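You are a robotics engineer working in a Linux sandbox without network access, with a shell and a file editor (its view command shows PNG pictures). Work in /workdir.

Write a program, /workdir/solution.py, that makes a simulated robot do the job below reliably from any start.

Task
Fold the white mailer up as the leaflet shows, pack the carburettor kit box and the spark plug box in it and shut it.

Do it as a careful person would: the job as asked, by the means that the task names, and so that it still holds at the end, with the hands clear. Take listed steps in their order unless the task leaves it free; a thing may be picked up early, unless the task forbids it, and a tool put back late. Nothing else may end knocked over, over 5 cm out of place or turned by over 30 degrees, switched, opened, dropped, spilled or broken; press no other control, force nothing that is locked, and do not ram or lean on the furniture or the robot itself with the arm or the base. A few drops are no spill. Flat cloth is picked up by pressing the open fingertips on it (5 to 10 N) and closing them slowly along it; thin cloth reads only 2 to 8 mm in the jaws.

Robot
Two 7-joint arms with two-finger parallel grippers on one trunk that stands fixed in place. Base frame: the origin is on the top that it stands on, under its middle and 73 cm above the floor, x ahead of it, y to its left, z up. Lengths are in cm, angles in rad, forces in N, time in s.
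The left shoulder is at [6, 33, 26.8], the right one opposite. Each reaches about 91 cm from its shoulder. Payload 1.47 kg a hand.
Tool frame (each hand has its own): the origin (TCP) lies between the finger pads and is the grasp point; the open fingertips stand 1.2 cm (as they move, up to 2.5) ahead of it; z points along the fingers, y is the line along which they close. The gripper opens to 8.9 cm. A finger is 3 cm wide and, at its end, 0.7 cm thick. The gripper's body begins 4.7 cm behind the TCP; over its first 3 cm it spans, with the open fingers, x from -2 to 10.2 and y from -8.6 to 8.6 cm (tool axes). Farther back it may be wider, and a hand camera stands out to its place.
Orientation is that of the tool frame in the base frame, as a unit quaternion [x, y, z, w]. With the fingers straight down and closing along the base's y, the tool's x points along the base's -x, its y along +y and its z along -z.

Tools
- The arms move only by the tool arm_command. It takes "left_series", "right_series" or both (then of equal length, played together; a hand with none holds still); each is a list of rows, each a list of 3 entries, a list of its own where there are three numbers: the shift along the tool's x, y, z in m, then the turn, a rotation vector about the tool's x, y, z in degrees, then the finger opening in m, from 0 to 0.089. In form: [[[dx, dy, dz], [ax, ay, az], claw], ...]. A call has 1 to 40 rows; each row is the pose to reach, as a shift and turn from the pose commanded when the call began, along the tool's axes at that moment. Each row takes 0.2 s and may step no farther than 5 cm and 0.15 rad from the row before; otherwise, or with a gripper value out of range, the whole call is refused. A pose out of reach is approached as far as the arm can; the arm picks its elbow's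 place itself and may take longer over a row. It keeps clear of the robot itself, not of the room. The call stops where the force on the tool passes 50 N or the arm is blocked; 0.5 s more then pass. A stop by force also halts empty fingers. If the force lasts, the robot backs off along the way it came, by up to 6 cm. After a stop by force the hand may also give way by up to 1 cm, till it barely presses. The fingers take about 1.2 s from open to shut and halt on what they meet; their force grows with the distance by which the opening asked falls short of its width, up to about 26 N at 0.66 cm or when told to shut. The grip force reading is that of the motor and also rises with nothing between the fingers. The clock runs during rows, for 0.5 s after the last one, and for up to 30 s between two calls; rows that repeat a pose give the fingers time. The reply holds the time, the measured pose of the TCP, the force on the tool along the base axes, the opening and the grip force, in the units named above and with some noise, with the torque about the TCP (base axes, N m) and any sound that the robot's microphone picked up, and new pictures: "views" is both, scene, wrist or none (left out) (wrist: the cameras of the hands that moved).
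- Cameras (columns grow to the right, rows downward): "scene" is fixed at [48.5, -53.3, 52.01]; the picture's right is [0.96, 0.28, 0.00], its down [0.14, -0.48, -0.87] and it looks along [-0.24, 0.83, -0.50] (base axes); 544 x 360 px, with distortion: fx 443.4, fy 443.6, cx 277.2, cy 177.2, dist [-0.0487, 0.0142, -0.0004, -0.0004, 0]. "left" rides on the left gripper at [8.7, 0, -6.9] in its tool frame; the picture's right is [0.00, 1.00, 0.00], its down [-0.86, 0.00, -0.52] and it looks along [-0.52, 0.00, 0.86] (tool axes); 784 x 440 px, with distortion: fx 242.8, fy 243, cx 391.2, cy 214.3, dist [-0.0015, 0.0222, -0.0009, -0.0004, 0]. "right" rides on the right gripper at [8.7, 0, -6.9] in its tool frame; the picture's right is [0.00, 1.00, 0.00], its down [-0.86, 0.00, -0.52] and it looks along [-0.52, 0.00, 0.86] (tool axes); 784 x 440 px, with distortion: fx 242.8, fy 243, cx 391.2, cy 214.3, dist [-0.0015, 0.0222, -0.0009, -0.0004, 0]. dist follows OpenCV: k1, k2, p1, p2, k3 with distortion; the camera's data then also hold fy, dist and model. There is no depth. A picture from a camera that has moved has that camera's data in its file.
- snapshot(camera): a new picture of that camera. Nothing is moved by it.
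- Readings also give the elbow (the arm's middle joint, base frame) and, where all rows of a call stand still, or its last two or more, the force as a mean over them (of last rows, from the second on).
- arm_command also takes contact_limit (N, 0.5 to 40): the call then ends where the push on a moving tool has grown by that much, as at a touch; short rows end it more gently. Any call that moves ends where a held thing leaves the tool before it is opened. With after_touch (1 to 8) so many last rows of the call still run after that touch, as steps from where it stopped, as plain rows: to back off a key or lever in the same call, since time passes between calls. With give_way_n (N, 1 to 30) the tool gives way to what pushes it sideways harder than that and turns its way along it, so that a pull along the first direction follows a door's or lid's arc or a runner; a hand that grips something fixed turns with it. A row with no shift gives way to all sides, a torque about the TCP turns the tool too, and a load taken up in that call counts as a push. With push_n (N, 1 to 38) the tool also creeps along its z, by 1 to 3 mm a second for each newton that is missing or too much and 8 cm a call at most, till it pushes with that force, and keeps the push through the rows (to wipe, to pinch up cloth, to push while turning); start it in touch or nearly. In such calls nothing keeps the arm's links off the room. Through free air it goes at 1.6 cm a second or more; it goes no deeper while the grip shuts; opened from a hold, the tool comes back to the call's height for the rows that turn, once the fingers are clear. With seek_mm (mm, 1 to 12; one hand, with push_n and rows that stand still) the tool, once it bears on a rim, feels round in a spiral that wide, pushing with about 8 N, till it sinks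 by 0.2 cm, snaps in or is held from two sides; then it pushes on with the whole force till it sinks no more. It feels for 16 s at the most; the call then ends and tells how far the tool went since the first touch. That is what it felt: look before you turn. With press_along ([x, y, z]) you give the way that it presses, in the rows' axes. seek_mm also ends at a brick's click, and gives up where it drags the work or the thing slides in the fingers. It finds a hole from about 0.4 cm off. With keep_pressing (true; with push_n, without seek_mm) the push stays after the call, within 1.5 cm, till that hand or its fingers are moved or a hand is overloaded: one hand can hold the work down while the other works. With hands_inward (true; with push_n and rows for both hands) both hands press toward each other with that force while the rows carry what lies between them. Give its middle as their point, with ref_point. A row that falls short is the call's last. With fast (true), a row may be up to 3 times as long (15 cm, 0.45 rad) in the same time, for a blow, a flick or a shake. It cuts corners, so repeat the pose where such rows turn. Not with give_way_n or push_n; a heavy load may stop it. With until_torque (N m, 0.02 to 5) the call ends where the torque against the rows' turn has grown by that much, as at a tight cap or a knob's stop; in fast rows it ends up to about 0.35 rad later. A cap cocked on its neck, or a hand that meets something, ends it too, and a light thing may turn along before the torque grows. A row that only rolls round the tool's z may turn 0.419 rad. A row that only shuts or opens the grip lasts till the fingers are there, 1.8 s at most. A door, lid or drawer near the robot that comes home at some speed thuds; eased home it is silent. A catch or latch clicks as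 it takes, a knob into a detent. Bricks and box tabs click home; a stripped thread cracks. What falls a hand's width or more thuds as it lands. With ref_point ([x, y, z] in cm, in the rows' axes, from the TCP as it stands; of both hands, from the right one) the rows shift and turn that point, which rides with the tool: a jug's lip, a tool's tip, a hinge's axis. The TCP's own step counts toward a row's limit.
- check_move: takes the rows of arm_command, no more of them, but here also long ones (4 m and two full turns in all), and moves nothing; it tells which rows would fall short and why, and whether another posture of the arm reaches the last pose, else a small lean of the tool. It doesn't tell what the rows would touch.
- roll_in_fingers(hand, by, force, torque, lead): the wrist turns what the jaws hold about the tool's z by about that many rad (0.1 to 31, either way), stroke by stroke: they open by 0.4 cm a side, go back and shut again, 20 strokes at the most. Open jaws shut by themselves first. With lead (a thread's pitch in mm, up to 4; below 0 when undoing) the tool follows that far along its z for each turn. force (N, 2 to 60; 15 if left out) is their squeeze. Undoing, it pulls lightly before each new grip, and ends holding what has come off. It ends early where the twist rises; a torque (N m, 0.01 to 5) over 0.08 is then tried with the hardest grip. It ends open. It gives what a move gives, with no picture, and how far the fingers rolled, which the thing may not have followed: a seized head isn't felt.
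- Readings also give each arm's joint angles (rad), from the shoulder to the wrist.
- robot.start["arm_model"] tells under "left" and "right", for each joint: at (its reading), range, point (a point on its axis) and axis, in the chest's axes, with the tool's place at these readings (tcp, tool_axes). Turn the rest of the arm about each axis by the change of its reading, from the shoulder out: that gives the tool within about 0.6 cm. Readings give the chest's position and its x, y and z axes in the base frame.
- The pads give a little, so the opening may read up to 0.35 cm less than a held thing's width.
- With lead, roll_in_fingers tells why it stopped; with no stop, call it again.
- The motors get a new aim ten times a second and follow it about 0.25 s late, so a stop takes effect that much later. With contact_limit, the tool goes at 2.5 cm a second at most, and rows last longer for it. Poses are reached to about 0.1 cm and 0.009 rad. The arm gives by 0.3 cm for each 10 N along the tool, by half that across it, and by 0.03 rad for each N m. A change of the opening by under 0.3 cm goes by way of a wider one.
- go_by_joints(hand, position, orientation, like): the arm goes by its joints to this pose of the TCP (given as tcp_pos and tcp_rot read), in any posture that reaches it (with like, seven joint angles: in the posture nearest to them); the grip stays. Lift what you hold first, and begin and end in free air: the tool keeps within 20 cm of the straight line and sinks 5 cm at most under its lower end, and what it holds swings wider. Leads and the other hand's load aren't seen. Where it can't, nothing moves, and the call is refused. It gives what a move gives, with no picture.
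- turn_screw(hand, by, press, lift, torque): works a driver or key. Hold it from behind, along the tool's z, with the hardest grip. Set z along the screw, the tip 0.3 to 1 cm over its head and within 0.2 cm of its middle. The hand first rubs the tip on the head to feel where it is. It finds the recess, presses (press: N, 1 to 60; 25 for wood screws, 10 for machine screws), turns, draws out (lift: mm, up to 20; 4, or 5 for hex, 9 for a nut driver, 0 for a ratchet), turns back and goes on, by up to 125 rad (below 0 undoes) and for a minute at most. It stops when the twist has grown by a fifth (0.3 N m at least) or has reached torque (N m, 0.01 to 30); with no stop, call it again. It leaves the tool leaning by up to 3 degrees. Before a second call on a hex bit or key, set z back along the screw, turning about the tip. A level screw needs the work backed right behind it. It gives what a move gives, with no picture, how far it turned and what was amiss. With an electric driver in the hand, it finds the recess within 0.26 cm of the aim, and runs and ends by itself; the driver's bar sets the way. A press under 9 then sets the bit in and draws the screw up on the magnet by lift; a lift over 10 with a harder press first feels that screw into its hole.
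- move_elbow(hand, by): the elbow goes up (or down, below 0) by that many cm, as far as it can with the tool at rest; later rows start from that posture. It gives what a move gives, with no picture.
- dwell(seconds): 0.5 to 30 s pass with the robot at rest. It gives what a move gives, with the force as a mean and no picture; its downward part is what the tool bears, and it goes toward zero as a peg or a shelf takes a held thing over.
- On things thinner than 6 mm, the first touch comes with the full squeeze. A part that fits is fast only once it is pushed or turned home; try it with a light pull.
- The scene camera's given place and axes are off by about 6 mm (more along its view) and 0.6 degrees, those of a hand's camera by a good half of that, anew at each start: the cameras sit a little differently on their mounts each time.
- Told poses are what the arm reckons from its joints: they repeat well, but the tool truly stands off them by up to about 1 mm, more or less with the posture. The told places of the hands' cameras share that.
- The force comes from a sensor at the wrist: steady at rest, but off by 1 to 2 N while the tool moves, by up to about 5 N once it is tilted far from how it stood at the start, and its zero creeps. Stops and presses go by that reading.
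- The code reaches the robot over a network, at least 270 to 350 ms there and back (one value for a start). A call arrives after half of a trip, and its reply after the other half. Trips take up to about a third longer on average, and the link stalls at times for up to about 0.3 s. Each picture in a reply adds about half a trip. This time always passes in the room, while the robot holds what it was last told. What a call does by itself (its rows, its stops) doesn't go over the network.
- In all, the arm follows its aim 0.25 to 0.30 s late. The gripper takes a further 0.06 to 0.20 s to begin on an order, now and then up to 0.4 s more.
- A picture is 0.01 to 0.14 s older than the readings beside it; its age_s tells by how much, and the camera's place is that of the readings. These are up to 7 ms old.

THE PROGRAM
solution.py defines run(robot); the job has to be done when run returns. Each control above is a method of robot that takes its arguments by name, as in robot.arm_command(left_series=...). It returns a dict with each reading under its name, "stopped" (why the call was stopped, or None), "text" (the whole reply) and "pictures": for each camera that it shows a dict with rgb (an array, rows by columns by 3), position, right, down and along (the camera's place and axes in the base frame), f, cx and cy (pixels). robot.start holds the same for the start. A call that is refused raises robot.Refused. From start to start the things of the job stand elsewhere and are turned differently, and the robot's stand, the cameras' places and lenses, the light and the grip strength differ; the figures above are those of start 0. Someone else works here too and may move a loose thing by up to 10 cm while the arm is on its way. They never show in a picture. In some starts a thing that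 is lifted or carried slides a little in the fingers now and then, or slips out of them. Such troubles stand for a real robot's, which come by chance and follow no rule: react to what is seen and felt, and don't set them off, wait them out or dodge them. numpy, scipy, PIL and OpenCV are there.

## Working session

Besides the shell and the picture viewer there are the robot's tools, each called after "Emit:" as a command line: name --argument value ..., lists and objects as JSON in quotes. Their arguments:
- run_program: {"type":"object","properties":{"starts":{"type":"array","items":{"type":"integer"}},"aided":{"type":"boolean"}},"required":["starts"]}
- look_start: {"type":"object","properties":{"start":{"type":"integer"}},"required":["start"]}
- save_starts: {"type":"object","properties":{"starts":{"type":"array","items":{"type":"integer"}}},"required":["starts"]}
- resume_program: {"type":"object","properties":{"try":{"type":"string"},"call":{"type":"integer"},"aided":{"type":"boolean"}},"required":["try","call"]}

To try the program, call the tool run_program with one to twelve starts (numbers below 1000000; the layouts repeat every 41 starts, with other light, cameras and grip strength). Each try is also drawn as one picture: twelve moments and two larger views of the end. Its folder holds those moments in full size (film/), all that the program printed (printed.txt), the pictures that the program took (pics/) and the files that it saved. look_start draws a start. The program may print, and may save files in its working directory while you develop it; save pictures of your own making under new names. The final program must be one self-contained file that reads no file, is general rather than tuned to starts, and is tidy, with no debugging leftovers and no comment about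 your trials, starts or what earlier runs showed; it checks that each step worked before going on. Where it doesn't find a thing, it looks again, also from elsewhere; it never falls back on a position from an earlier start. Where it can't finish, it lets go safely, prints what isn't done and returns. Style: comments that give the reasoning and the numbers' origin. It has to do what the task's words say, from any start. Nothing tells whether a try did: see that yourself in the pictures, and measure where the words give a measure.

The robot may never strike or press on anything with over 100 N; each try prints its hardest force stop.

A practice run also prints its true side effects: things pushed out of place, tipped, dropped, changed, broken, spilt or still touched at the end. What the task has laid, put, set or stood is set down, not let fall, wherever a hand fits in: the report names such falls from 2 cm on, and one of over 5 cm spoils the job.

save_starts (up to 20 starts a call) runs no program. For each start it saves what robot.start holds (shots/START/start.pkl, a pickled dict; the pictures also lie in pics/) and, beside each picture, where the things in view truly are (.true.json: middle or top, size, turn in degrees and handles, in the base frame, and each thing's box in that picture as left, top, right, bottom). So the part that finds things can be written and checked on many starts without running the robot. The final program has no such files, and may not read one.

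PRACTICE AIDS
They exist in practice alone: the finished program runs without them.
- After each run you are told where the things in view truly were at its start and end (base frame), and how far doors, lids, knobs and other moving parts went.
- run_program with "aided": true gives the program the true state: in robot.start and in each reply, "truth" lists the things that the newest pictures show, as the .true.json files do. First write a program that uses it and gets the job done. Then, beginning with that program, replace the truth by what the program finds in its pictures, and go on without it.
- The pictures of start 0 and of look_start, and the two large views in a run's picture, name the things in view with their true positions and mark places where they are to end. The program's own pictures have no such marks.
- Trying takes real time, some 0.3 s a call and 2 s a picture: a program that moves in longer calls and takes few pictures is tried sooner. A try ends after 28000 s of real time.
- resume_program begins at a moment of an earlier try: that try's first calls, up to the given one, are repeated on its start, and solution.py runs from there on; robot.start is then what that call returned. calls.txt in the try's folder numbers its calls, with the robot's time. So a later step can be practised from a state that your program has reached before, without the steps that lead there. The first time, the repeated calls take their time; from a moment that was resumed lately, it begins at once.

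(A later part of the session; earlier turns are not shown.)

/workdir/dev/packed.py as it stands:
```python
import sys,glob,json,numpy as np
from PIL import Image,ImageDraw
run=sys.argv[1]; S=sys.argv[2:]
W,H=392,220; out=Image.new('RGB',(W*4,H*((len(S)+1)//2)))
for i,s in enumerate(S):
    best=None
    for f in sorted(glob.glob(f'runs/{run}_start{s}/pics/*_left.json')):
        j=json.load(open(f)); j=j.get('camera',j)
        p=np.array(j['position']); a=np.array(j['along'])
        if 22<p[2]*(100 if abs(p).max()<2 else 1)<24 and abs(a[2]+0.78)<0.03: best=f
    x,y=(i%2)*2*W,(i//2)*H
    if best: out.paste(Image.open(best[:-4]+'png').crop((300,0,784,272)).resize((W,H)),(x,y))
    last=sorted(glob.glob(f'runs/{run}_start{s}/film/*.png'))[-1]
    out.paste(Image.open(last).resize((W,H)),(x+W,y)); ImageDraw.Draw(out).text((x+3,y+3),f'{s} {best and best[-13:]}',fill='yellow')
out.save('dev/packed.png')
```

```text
truly, at the end (base frame, cm): white mailer left wall top middle [28.5, -12.6, 6.5], turned to 90.5 degrees (shut 90.0, open 0.0); white mailer left front ear middle [31.8, -12.9, 3.4], turned to 89.4 degrees (shut 90.0, open 0.0); white mailer left outer wall middle [28.5, -12.9, 3.3], turned to 89.5 degrees (shut 90.0, open 0.0); white mailer left lid wing middle [28.5, -11.8, 3.9], turned to 89.0 degrees (shut 90.0, open 0.0); white mailer left inner wall middle [28.6, -12.2, 3.4], turned to 88.8 degrees (shut 90.0, open 0.0); white mailer right wall top middle [30.4, 5.4, 6.5], turned to 90.5 degrees (shut 90.0, open 0.0); white mailer right outer wall middle [30.5, 5.7, 3.3], turned to 89.5 degrees (shut 90.0, open 0.0); white mailer lid middle [29.4, -3.6, 6.2], turned to 91.4 degrees (shut 90.0, open 0.0); white mailer right inner wall middle [30.4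, 5.0, 3.4], turned to 88.8 degrees (shut 90.0, open 0.0); white mailer right lid wing middle [30.2, 4.6, 3.9], turned to 89.0 degrees (shut 90.0, open 0.0); white mailer right front ear middle [33.7, 5.0, 3.4], turned to 89.4 degrees (shut 90.0, open 0.0); white mailer front wall middle [35.0, -4.2, 3.3], turned to 83.3 degrees (shut 90.0, open 0.0); white mailer tuck flap middle [34.3, -4.1, 3.2], turned to 88.0 degrees (shut 90.0, open 0.0); white mailer back wall middle [24.4, -3.0, 3.3], turned to 91.2 degrees (shut 90.0, open 0.0)
truly, parts that move: white mailer left front ear turns from 90 (shut) to 0 (open) degrees: -0 at the start, -0 to 168.3 on the way, 89.4 at the end; white mailer left inner wall turns from 90 (shut) to 0 (open) degrees: -0 at the start, -0 to 109.7 on the way, 88.8 at the end; white mailer left wall top turns from 90 (shut) to 0 (open) degrees: -0 at the start, -0 to 98.2 on the way, 90.5 at the end; white mailer left outer wall turns from 90 (shut) to 0 (open) degrees: -0 at the start, -2.7 to 90.6 on the way, 89.5 at the end; white mailer front wall turns from 90 (shut) to 0 (open) degrees: 0 at the start, -24 to 112 on the way, 83.3 at the end; white mailer right inner wall turns from 90 (shut) to 0 (open) degrees: -0 at the start, -0 to 109.6 on the way, 88.8 at the end; white mailer right front ear turns from 90 (shut) to 0 (open) degrees: -0 at the start, -0 to 167.1 on the way, 89.4 at the end; white mailer right outer wall turns from 90 (shut) to 0 (open) degrees: -0 at the start, -0.3 to 90.5 on the way, 89.5 at the end
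Trouble: what was held slipped out of the fingers.
The mailer is folded, packed and shut.

start 101: the program ran to its end; ended at 672 s after 293 calls; force stops 0; side effects: none; picture: runs/085_start101/film.png
truly, at the start (base frame, cm): white mailer middle [20.1, 5.8, 0.2], turned 68.0 degrees; carburettor kit box middle [18.9, 30.2, 0.9], turned 46.0 degrees; white mailer inside top [19.8, 5.9, 0.3], turned 68.0 degrees; spark plug box middle [21.3, -26.2, 1.1], turned 42.0 degrees; white mailer right inner wall middle [27.2, 23.8, 0.2], turned to -0.0 degrees (shut 90.0, open 0.0); white mailer right front ear middle [31.8, 13.3, 0.2], turned to -0.0 degrees (shut 90.0, open 0.0); white mailer right wall top middle [26.0, 20.6, 0.2], turned to -0.0 degrees (shut 90.0, open 0.0); white mailer left front ear middle [23.6, -7.7, 0.2], turned to -0.0 degrees (shut 90.0, open 0.0); white mailer right outer wall middle [24.7, 17.4, 0.2], turned to -0.0 degrees (shut 90.0, open 0.0); white mailer front wall middle [27.8, 2.7, 0.2], turned to 0.0 degrees (shut 90.0, open 0.0); white mailer right back ear middle [16.7, 19.2, 0.2], turned to 0.0 degrees (shut 90.0, open 0.0); white mailer left outer wall middle [15.5, -5.9, 0.2], turned to -0.0 degrees (shut 90.0, open 0.0); white mailer left wall top middle [14.3, -9.1, 0.2], turned to -0.0 degrees (shut 90.0, open 0.0); white mailer left inner wall middle [13.0, -12.3, 0.2], turned to -0.0 degrees (shut 90.0, open 0.0)
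truly, at the end (base frame, cm): white mailer left wall top middle [27.2, -12.3, 6.4], turned to 93.1 degrees (shut 90.0, open 0.0); white mailer left outer wall middle [27.2, -12.6, 3.3], turned to 89.6 degrees (shut 90.0, open 0.0); white mailer left front ear middle [30.4, -12.2, 3.4], turned to 89.4 degrees (shut 90.0, open 0.0); white mailer left lid wing middle [27.0, -11.5, 3.9], turned to 88.4 degrees (shut 90.0, open 0.0); white mailer left inner wall middle [27.2, -11.9, 3.4], turned to 86.8 degrees (shut 90.0, open 0.0); white mailer right wall top middle [27.0, 5.8, 6.5], turned to 90.7 degrees (shut 90.0, open 0.0); white mailer right outer wall middle [27.0, 6.1, 3.3], turned to 89.6 degrees (shut 90.0, open 0.0); white mailer right front ear middle [30.2, 5.8, 3.4], turned to 89.4 degrees (shut 90.0, open 0.0); white mailer right inner wall middle [27.0, 5.4, 3.4], turned to 88.7 degrees (shut 90.0, open 0.0); white mailer right lid wing middle [26.9, 5.0, 3.9], turned to 89.0 degrees (shut 90.0, open 0.0); white mailer lid middle [27.1, -3.2, 6.2], turned to 91.4 degrees (shut 90.0, open 0.0); white mailer front wall middle [32.6, -3.2, 3.3], turned to 84.5 degrees (shut 90.0, open 0.0); white mailer tuck flap middle [32.0, -3.2, 3.2], turned to 88.0 degrees (shut 90.0, open 0.0); white mailer back wall middle [22.0, -3.3, 3.3], turned to 91.2 degrees (shut 90.0, open 0.0)
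truly, parts that move: white mailer right inner wall turns from 90 (shut) to 0 (open) degrees: -0 at the start, -0 to 110.3 on the way, 88.7 at the end; white mailer right front ear turns from 90 (shut) to 0 (open) degrees: -0 at the start, -0 to 162.6 on the way, 89.4 at the end; white mailer right wall top turns from 90 (shut) to 0 (open) degrees: -0 at the start, -0 to 99.1 on the way, 90.7 at the end; white mailer left front ear turns from 90 (shut) to 0 (open) degrees: -0 at the start, -0 to 167.8 on the way, 89.4 at the end; white mailer right outer wall turns from 90 (shut) to 0 (open) degrees: -0 at the start, -0.8 to 90.4 on the way, 89.6 at the end; white mailer front wall turns from 90 (shut) to 0 (open) degrees: 0 at the start, -23.6 to 112.3 on the way, 84.5 at the end; white mailer right back ear turns from 90 (shut) to 0 (open) degrees: 0 at the start, -1 to 171 on the way, 89.5 at the end; white mailer left outer wall turns from 90 (shut) to 0 (open) degrees: -0 at the start, -1.7 to 90.4 on the way, 89.6 at the end
The mailer is folded, packed and shut.

start 103: the program ran to its end; ended at 619 s after 255 calls; force stops 0; side effects: none; picture: runs/085_start103/film.png
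truly, at the start (base frame, cm): white mailer middle [21.6, 7.7, 0.2], turned 111.0 degrees; carburettor kit box middle [22.8, 40.3, 0.9], turned -17.0 degrees; white mailer inside top [21.2, 7.6, 0.3], turned 111.0 degrees; spark plug box middle [12.3, -21.6, 1.1], turned 116.0 degrees; blue t-shirt middle [-3.3, 65.3, 4.8], its own corners (two of the hem, then the upper outer ends) [[-12.7, 64.4, 0.8], [-2.3, 67.2, 0.6], [-11.4, 52.4, 1.6], [-10.2, 71.2, 0.5]], the middle of its top edge [7.7, 62.0, 0.9], 12% lying open; washing basket middle [-2.5, 63.0, 4.3], turned 90.0 degrees; white mailer left front ear middle [33.3, 0.2, 0.2], turned to -0.0 degrees (shut 90.0, open 0.0); white mailer front wall middle [29.3, 10.7, 0.2], turned to 0.0 degrees (shut 90.0, open 0.0); white mailer left outer wall middle [26.1, -3.9, 0.2], turned to -0.0 degrees (shut 90.0, open 0.0); white mailer left wall top middle [27.4, -7.2, 0.2], turned to -0.0 degrees (shut 90.0, open 0.0); white mailer left inner wall middle [28.6, -10.3, 0.2], turned to -0.0 degrees (shut 90.0, open 0.0); white mailer right front ear middle [25.1, 21.2, 0.2], turned to -0.0 degrees (shut 90.0, open 0.0); white mailer left back ear middle [18.1, -5.7, 0.2], turned to 0.0 degrees (shut 90.0, open 0.0); white mailer back wall middle [13.9, 4.7, 0.2], turned to -0.0 degrees (shut 90.0, open 0.0); white mailer right outer wall middle [17.1, 19.4, 0.2], turned to -0.0 degrees (shut 90.0, open 0.0)
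truly, at the end (base frame, cm): white mailer left wall top middle [27.1, -12.5, 6.4], turned to 93.3 degrees (shut 90.0, open 0.0); white mailer left outer wall middle [27.1, -12.8, 3.3], turned to 89.6 degrees (shut 90.0, open 0.0); white mailer left front ear middle [30.3, -12.5, 3.4], turned to 89.4 degrees (shut 90.0, open 0.0); white mailer left lid wing middle [26.9, -11.7, 3.9], turned to 89.0 degrees (shut 90.0, open 0.0); white mailer left inner wall middle [27.1, -12.1, 3.4], turned to 86.1 degrees (shut 90.0, open 0.0); white mailer right wall top middle [27.3, 5.6, 6.4], turned to 91.2 degrees (shut 90.0, open 0.0); white mailer right outer wall middle [27.3, 5.9, 3.3], turned to 89.6 degrees (shut 90.0, open 0.0); white mailer right front ear middle [30.4, 5.5, 3.4], turned to 89.4 degrees (shut 90.0, open 0.0); white mailer right inner wall middle [27.2, 5.2, 3.4], turned to 88.2 degrees (shut 90.0, open 0.0); white mailer lid middle [27.1, -3.5, 6.2], turned to 91.4 degrees (shut 90.0, open 0.0); white mailer right lid wing middle [27.1, 4.8, 3.9], turned to 89.0 degrees (shut 90.0, open 0.0); white mailer front wall middle [32.6, -3.5, 3.3], turned to 84.4 degrees (shut 90.0, open 0.0); white mailer tuck flap middle [32.1, -3.5, 3.2], turned to 88.0 degrees (shut 90.0, open 0.0); white mailer back wall middle [22.1, -3.4, 3.3], turned to 91.2 degrees (shut 90.0, open 0.0)
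truly, parts that move: white mailer left front ear turns from 90 (shut) to 0 (open) degrees: -0 at the start, -0 to 168.3 on the way, 89.4 at the end; white mailer front wall turns from 90 (shut) to 0 (open) degrees: 0 at the start, -23.7 to 111.6 on the way, 84.4 at the end; white mailer left outer wall turns from 90 (shut) to 0 (open) degrees: -0 at the start, -2.5 to 90.6 on the way, 89.6 at the end; white mailer left wall top turns from 90 (shut) to 0 (open) degrees: -0 at the start, -0 to 97.6 on the way, 93.3 at the end; white mailer left inner wall turns from 90 (shut) to 0 (open) degrees: -0 at the start, -0 to 109.5 on the way, 86.1 at the end; white mailer right front ear turns from 90 (shut) to 0 (open) degrees: -0 at the start, -0 to 167.5 on the way, 89.4 at the end; white mailer left back ear turns from 90 (shut) to 0 (open) degrees: 0 at the start, -3 to 169.3 on the way, 89.5 at the end; white mailer back wall turns from 90 (shut) to 0 (open) degrees: -0 at the start, -0 to 139.5 on the way, 91.2 at the end
The mailer is folded, packed and shut.

start 113: the program ran to its end; ended at 707 s after 306 calls; force stops 0; side effects: none; picture: runs/085_start113/film.png
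truly, at the start (base frame, cm): white mailer middle [23.3, 5.2, 0.2], turned 119.0 degrees; carburettor kit box middle [17.3, 37.9, 0.9], turned -52.0 degrees; white mailer inside top [23.0, 5.0, 0.3], turned 119.0 degrees; spark plug box middle [25.9, -34.2, 1.1], turned -84.0 degrees; white mailer left inner wall middle [32.8, -11.7, 0.2], turned to -0.0 degrees (shut 90.0, open 0.0); white mailer left front ear middle [35.9, -0.6, 0.2], turned to -0.0 degrees (shut 90.0, open 0.0); white mailer left wall top middle [31.1, -8.8, 0.2], turned to -0.0 degrees (shut 90.0, open 0.0); white mailer left outer wall middle [29.4, -5.7, 0.2], turned to -0.0 degrees (shut 90.0, open 0.0); white mailer right front ear middle [24.9, 19.0, 0.2], turned to -0.0 degrees (shut 90.0, open 0.0); white mailer front wall middle [30.5, 9.2, 0.2], turned to 0.0 degrees (shut 90.0, open 0.0); white mailer left back ear middle [21.7, -8.6, 0.2], turned to 0.0 degrees (shut 90.0, open 0.0); white mailer right inner wall middle [13.8, 22.1, 0.2], turned to -0.0 degrees (shut 90.0, open 0.0); white mailer left lid wing middle [14.1, -12.0, 0.2], turned to 0.0 degrees (shut 90.0, open 0.0); white mailer back wall middle [16.1, 1.1, 0.2], turned to -0.0 degrees (shut 90.0, open 0.0)
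truly, at the end (base frame, cm): white mailer left wall top middle [28.5, -12.7, 6.5], turned to 90.7 degrees (shut 90.0, open 0.0); white mailer left front ear middle [31.8, -13.1, 3.4], turned to 89.4 degrees (shut 90.0, open 0.0); white mailer left outer wall middle [28.5, -13.0, 3.3], turned to 89.5 degrees (shut 90.0, open 0.0); white mailer left lid wing middle [28.5, -11.9, 3.9], turned to 89.0 degrees (shut 90.0, open 0.0); white mailer left inner wall middle [28.6, -12.3, 3.4], turned to 88.7 degrees (shut 90.0, open 0.0); white mailer right wall top middle [30.6, 5.2, 6.5], turned to 90.7 degrees (shut 90.0, open 0.0); white mailer right outer wall middle [30.7, 5.6, 3.3], turned to 89.5 degrees (shut 90.0, open 0.0); white mailer lid middle [29.6, -3.7, 6.2], turned to 91.5 degrees (shut 90.0, open 0.0); white mailer right inner wall middle [30.6, 4.8, 3.4], turned to 88.6 degrees (shut 90.0, open 0.0); white mailer right lid wing middle [30.4, 4.5, 3.9], turned to 89.0 degrees (shut 90.0, open 0.0); white mailer right front ear middle [33.9, 4.8, 3.4], turned to 89.4 degrees (shut 90.0, open 0.0); white mailer front wall middle [35.1, -4.4, 3.3], turned to 83.3 degrees (shut 90.0, open 0.0); white mailer tuck flap middle [34.4, -4.3, 3.2], turned to 88.0 degrees (shut 90.0, open 0.0); white mailer back wall middle [24.5, -3.1, 3.3], turned to 91.2 degrees (shut 90.0, open 0.0)
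truly, parts that move: white mailer left inner wall turns from 90 (shut) to 0 (open) degrees: -0 at the start, -0 to 110.1 on the way, 88.7 at the end; white mailer left front ear turns from 90 (shut) to 0 (open) degrees: -0 at the start, -0 to 168.7 on the way, 89.4 at the end; white mailer left wall top turns from 90 (shut) to 0 (open) degrees: -0 at the start, -0 to 97.8 on the way, 90.7 at the end; white mailer left outer wall turns from 90 (shut) to 0 (open) degrees: -0 at the start, -2.6 to 90.6 on the way, 89.5 at the end; white mailer right front ear turns from 90 (shut) to 0 (open) degrees: -0 at the start, -0 to 166.2 on the way, 89.4 at the end; white mailer front wall turns from 90 (shut) to 0 (open) degrees: 0 at the start, -23.7 to 112.1 on the way, 83.3 at the end; white mailer left back ear turns from 90 (shut) to 0 (open) degrees: 0 at the start, -3.3 to 169.4 on the way, 89.5 at the end; white mailer right inner wall turns from 90 (shut) to 0 (open) degrees: -0 at the start, -0 to 109 on the way, 88.6 at the end
Trouble: what was held slipped out of the fingers.
Trouble: what was held slipped out of the fingers.
The mailer is folded, packed and shut.

start 117: the program ran to its end; ended at 729 s after 309 calls; force stops 0; side effects: none; picture: runs/085_start117/film.png
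truly, at the start (base frame, cm): white mailer middle [15.6, 7.8, 0.2], turned 62.0 degrees; carburettor kit box middle [18.0, 49.0, 0.9], turned -85.0 degrees; white mailer inside top [15.3, 8.0, 0.3], turned 62.0 degrees; spark plug box middle [18.8, -28.4, 1.1], turned 137.0 degrees; blue t-shirt middle [-3.3, 65.3, 4.8], its own corners (two of the hem, then the upper outer ends) [[-12.7, 64.4, 0.8], [-2.2, 67.2, 0.6], [-11.3, 52.4, 1.6], [-10.2, 71.2, 0.5]], the middle of its top edge [7.7, 62.0, 0.9], 12% lying open; washing basket middle [-2.5, 63.0, 4.3], turned 90.0 degrees; white mailer right front ear middle [28.1, 13.9, 0.2], turned to -0.0 degrees (shut 90.0, open 0.0); white mailer front wall middle [22.9, 3.9, 0.2], turned to 0.0 degrees (shut 90.0, open 0.0); white mailer left front ear middle [17.5, -6.0, 0.2], turned to -0.0 degrees (shut 90.0, open 0.0); white mailer right outer wall middle [21.5, 18.8, 0.2], turned to -0.0 degrees (shut 90.0, open 0.0)
truly, at the end (base frame, cm): white mailer left wall top middle [27.1, -12.3, 6.4], turned to 91.4 degrees (shut 90.0, open 0.0); white mailer left outer wall middle [27.1, -12.7, 3.3], turned to 89.6 degrees (shut 90.0, open 0.0); white mailer left front ear middle [30.3, -12.3, 3.4], turned to 89.4 degrees (shut 90.0, open 0.0); white mailer left lid wing middle [26.9, -11.5, 3.9], turned to 89.0 degrees (shut 90.0, open 0.0); white mailer left inner wall middle [27.1, -11.9, 3.4], turned to 88.0 degrees (shut 90.0, open 0.0); white mailer right wall top middle [27.0, 5.7, 6.5], turned to 89.6 degrees (shut 90.0, open 0.0); white mailer right outer wall middle [27.0, 6.0, 3.3], turned to 89.6 degrees (shut 90.0, open 0.0); white mailer right front ear middle [30.2, 5.7, 3.4], turned to 89.4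 degrees (shut 90.0, open 0.0); white mailer right inner wall middle [27.0, 5.3, 3.4], turned to 89.8 degrees (shut 90.0, open 0.0); white mailer right lid wing middle [26.8, 4.9, 3.9], turned to 89.0 degrees (shut 90.0, open 0.0); white mailer lid middle [27.0, -3.3, 6.2], turned to 91.4 degrees (shut 90.0, open 0.0); white mailer front wall middle [32.5, -3.3, 3.3], turned to 83.9 degrees (shut 90.0, open 0.0); white mailer tuck flap middle [31.9, -3.3, 3.2], turned to 88.0 degrees (shut 90.0, open 0.0); white mailer back wall middle [22.0, -3.3, 3.3], turned to 91.2 degrees (shut 90.0, open 0.0)
truly, parts that move: white mailer right front ear turns from 90 (shut) to 0 (open) degrees: -0 at the start, -0 to 164.9 on the way, 89.4 at the end; white mailer front wall turns from 90 (shut) to 0 (open) degrees: 0 at the start, -23.9 to 112.2 on the way, 83.9 at the end; white mailer left front ear turns from 90 (shut) to 0 (open) degrees: -0 at the start, -0 to 168.2 on the way, 89.4 at the end; white mailer right outer wall turns from 90 (shut) to 0 (open) degrees: -0 at the start, -0.3 to 90.5 on the way, 89.6 at the end; white mailer right inner wall turns from 90 (shut) to 0 (open) degrees: -0 at the start, -0 to 109.1 on the way, 89.8 at the end; white mailer right wall top turns from 90 (shut) to 0 (open) degrees: -0 at the start, -0 to 98.8 on the way, 89.6 at the end; white mailer right back ear turns from 90 (shut) to 0 (open) degrees: 0 at the start, -0.2 to 170.1 on the way, 89.5 at the end; white mailer right lid wing turns from 90 (shut) to 0 (open) degrees: 0 at the start, 0 to 92.2 on the way, 89 at the end
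The mailer is folded, packed and shut.
```

```bash
cd /workdir; python dev/packed.py 085 86 90 93 95 97 98 101 103 113 117; cmp solution.py runs/085_start117/solution.py && echo same; grep -n "open(\|truth\|pickle\|imread\|imwrite" solution.py; grep -n -i "trial\|start [0-9]\|earlier run" solution.py
```

```text
same
```

View /workdir/dev/packed.png

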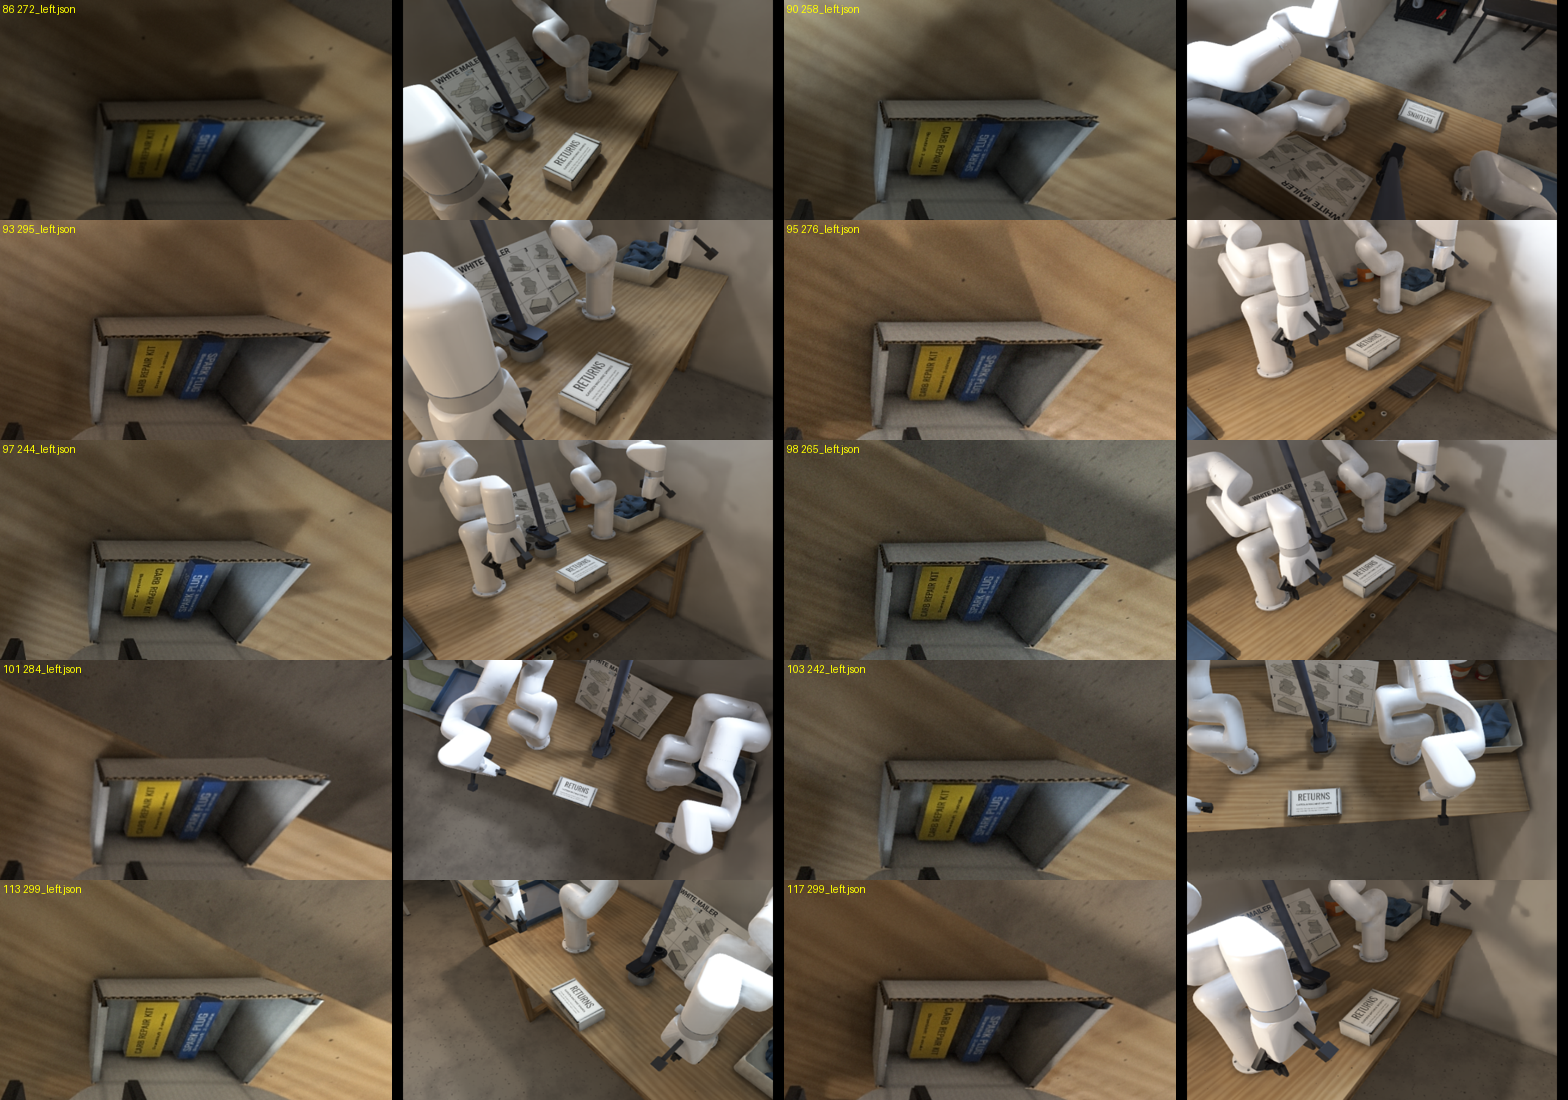

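View /workdir/runs/085_start113/film.png

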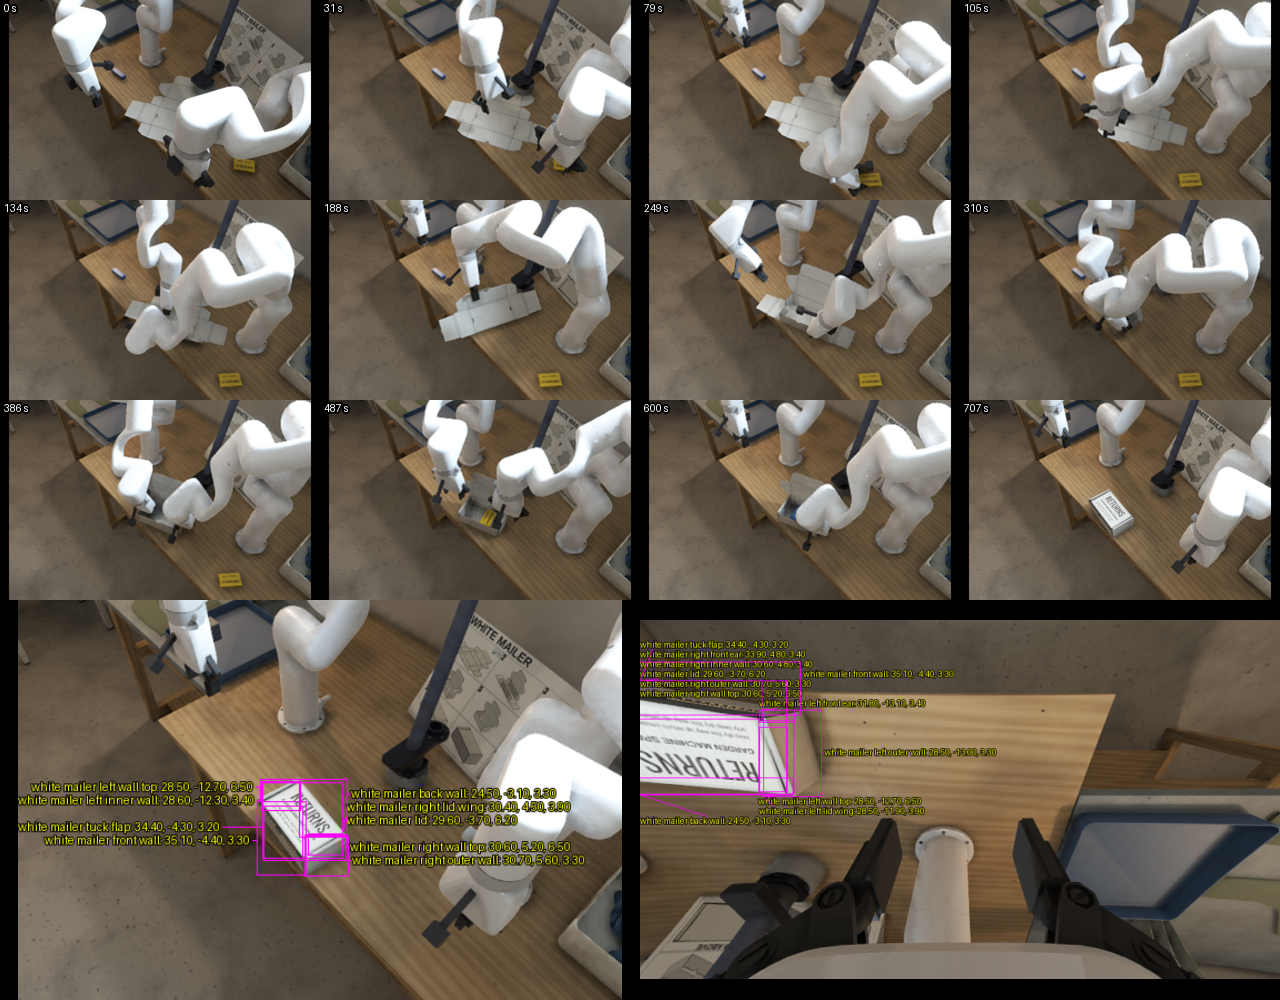

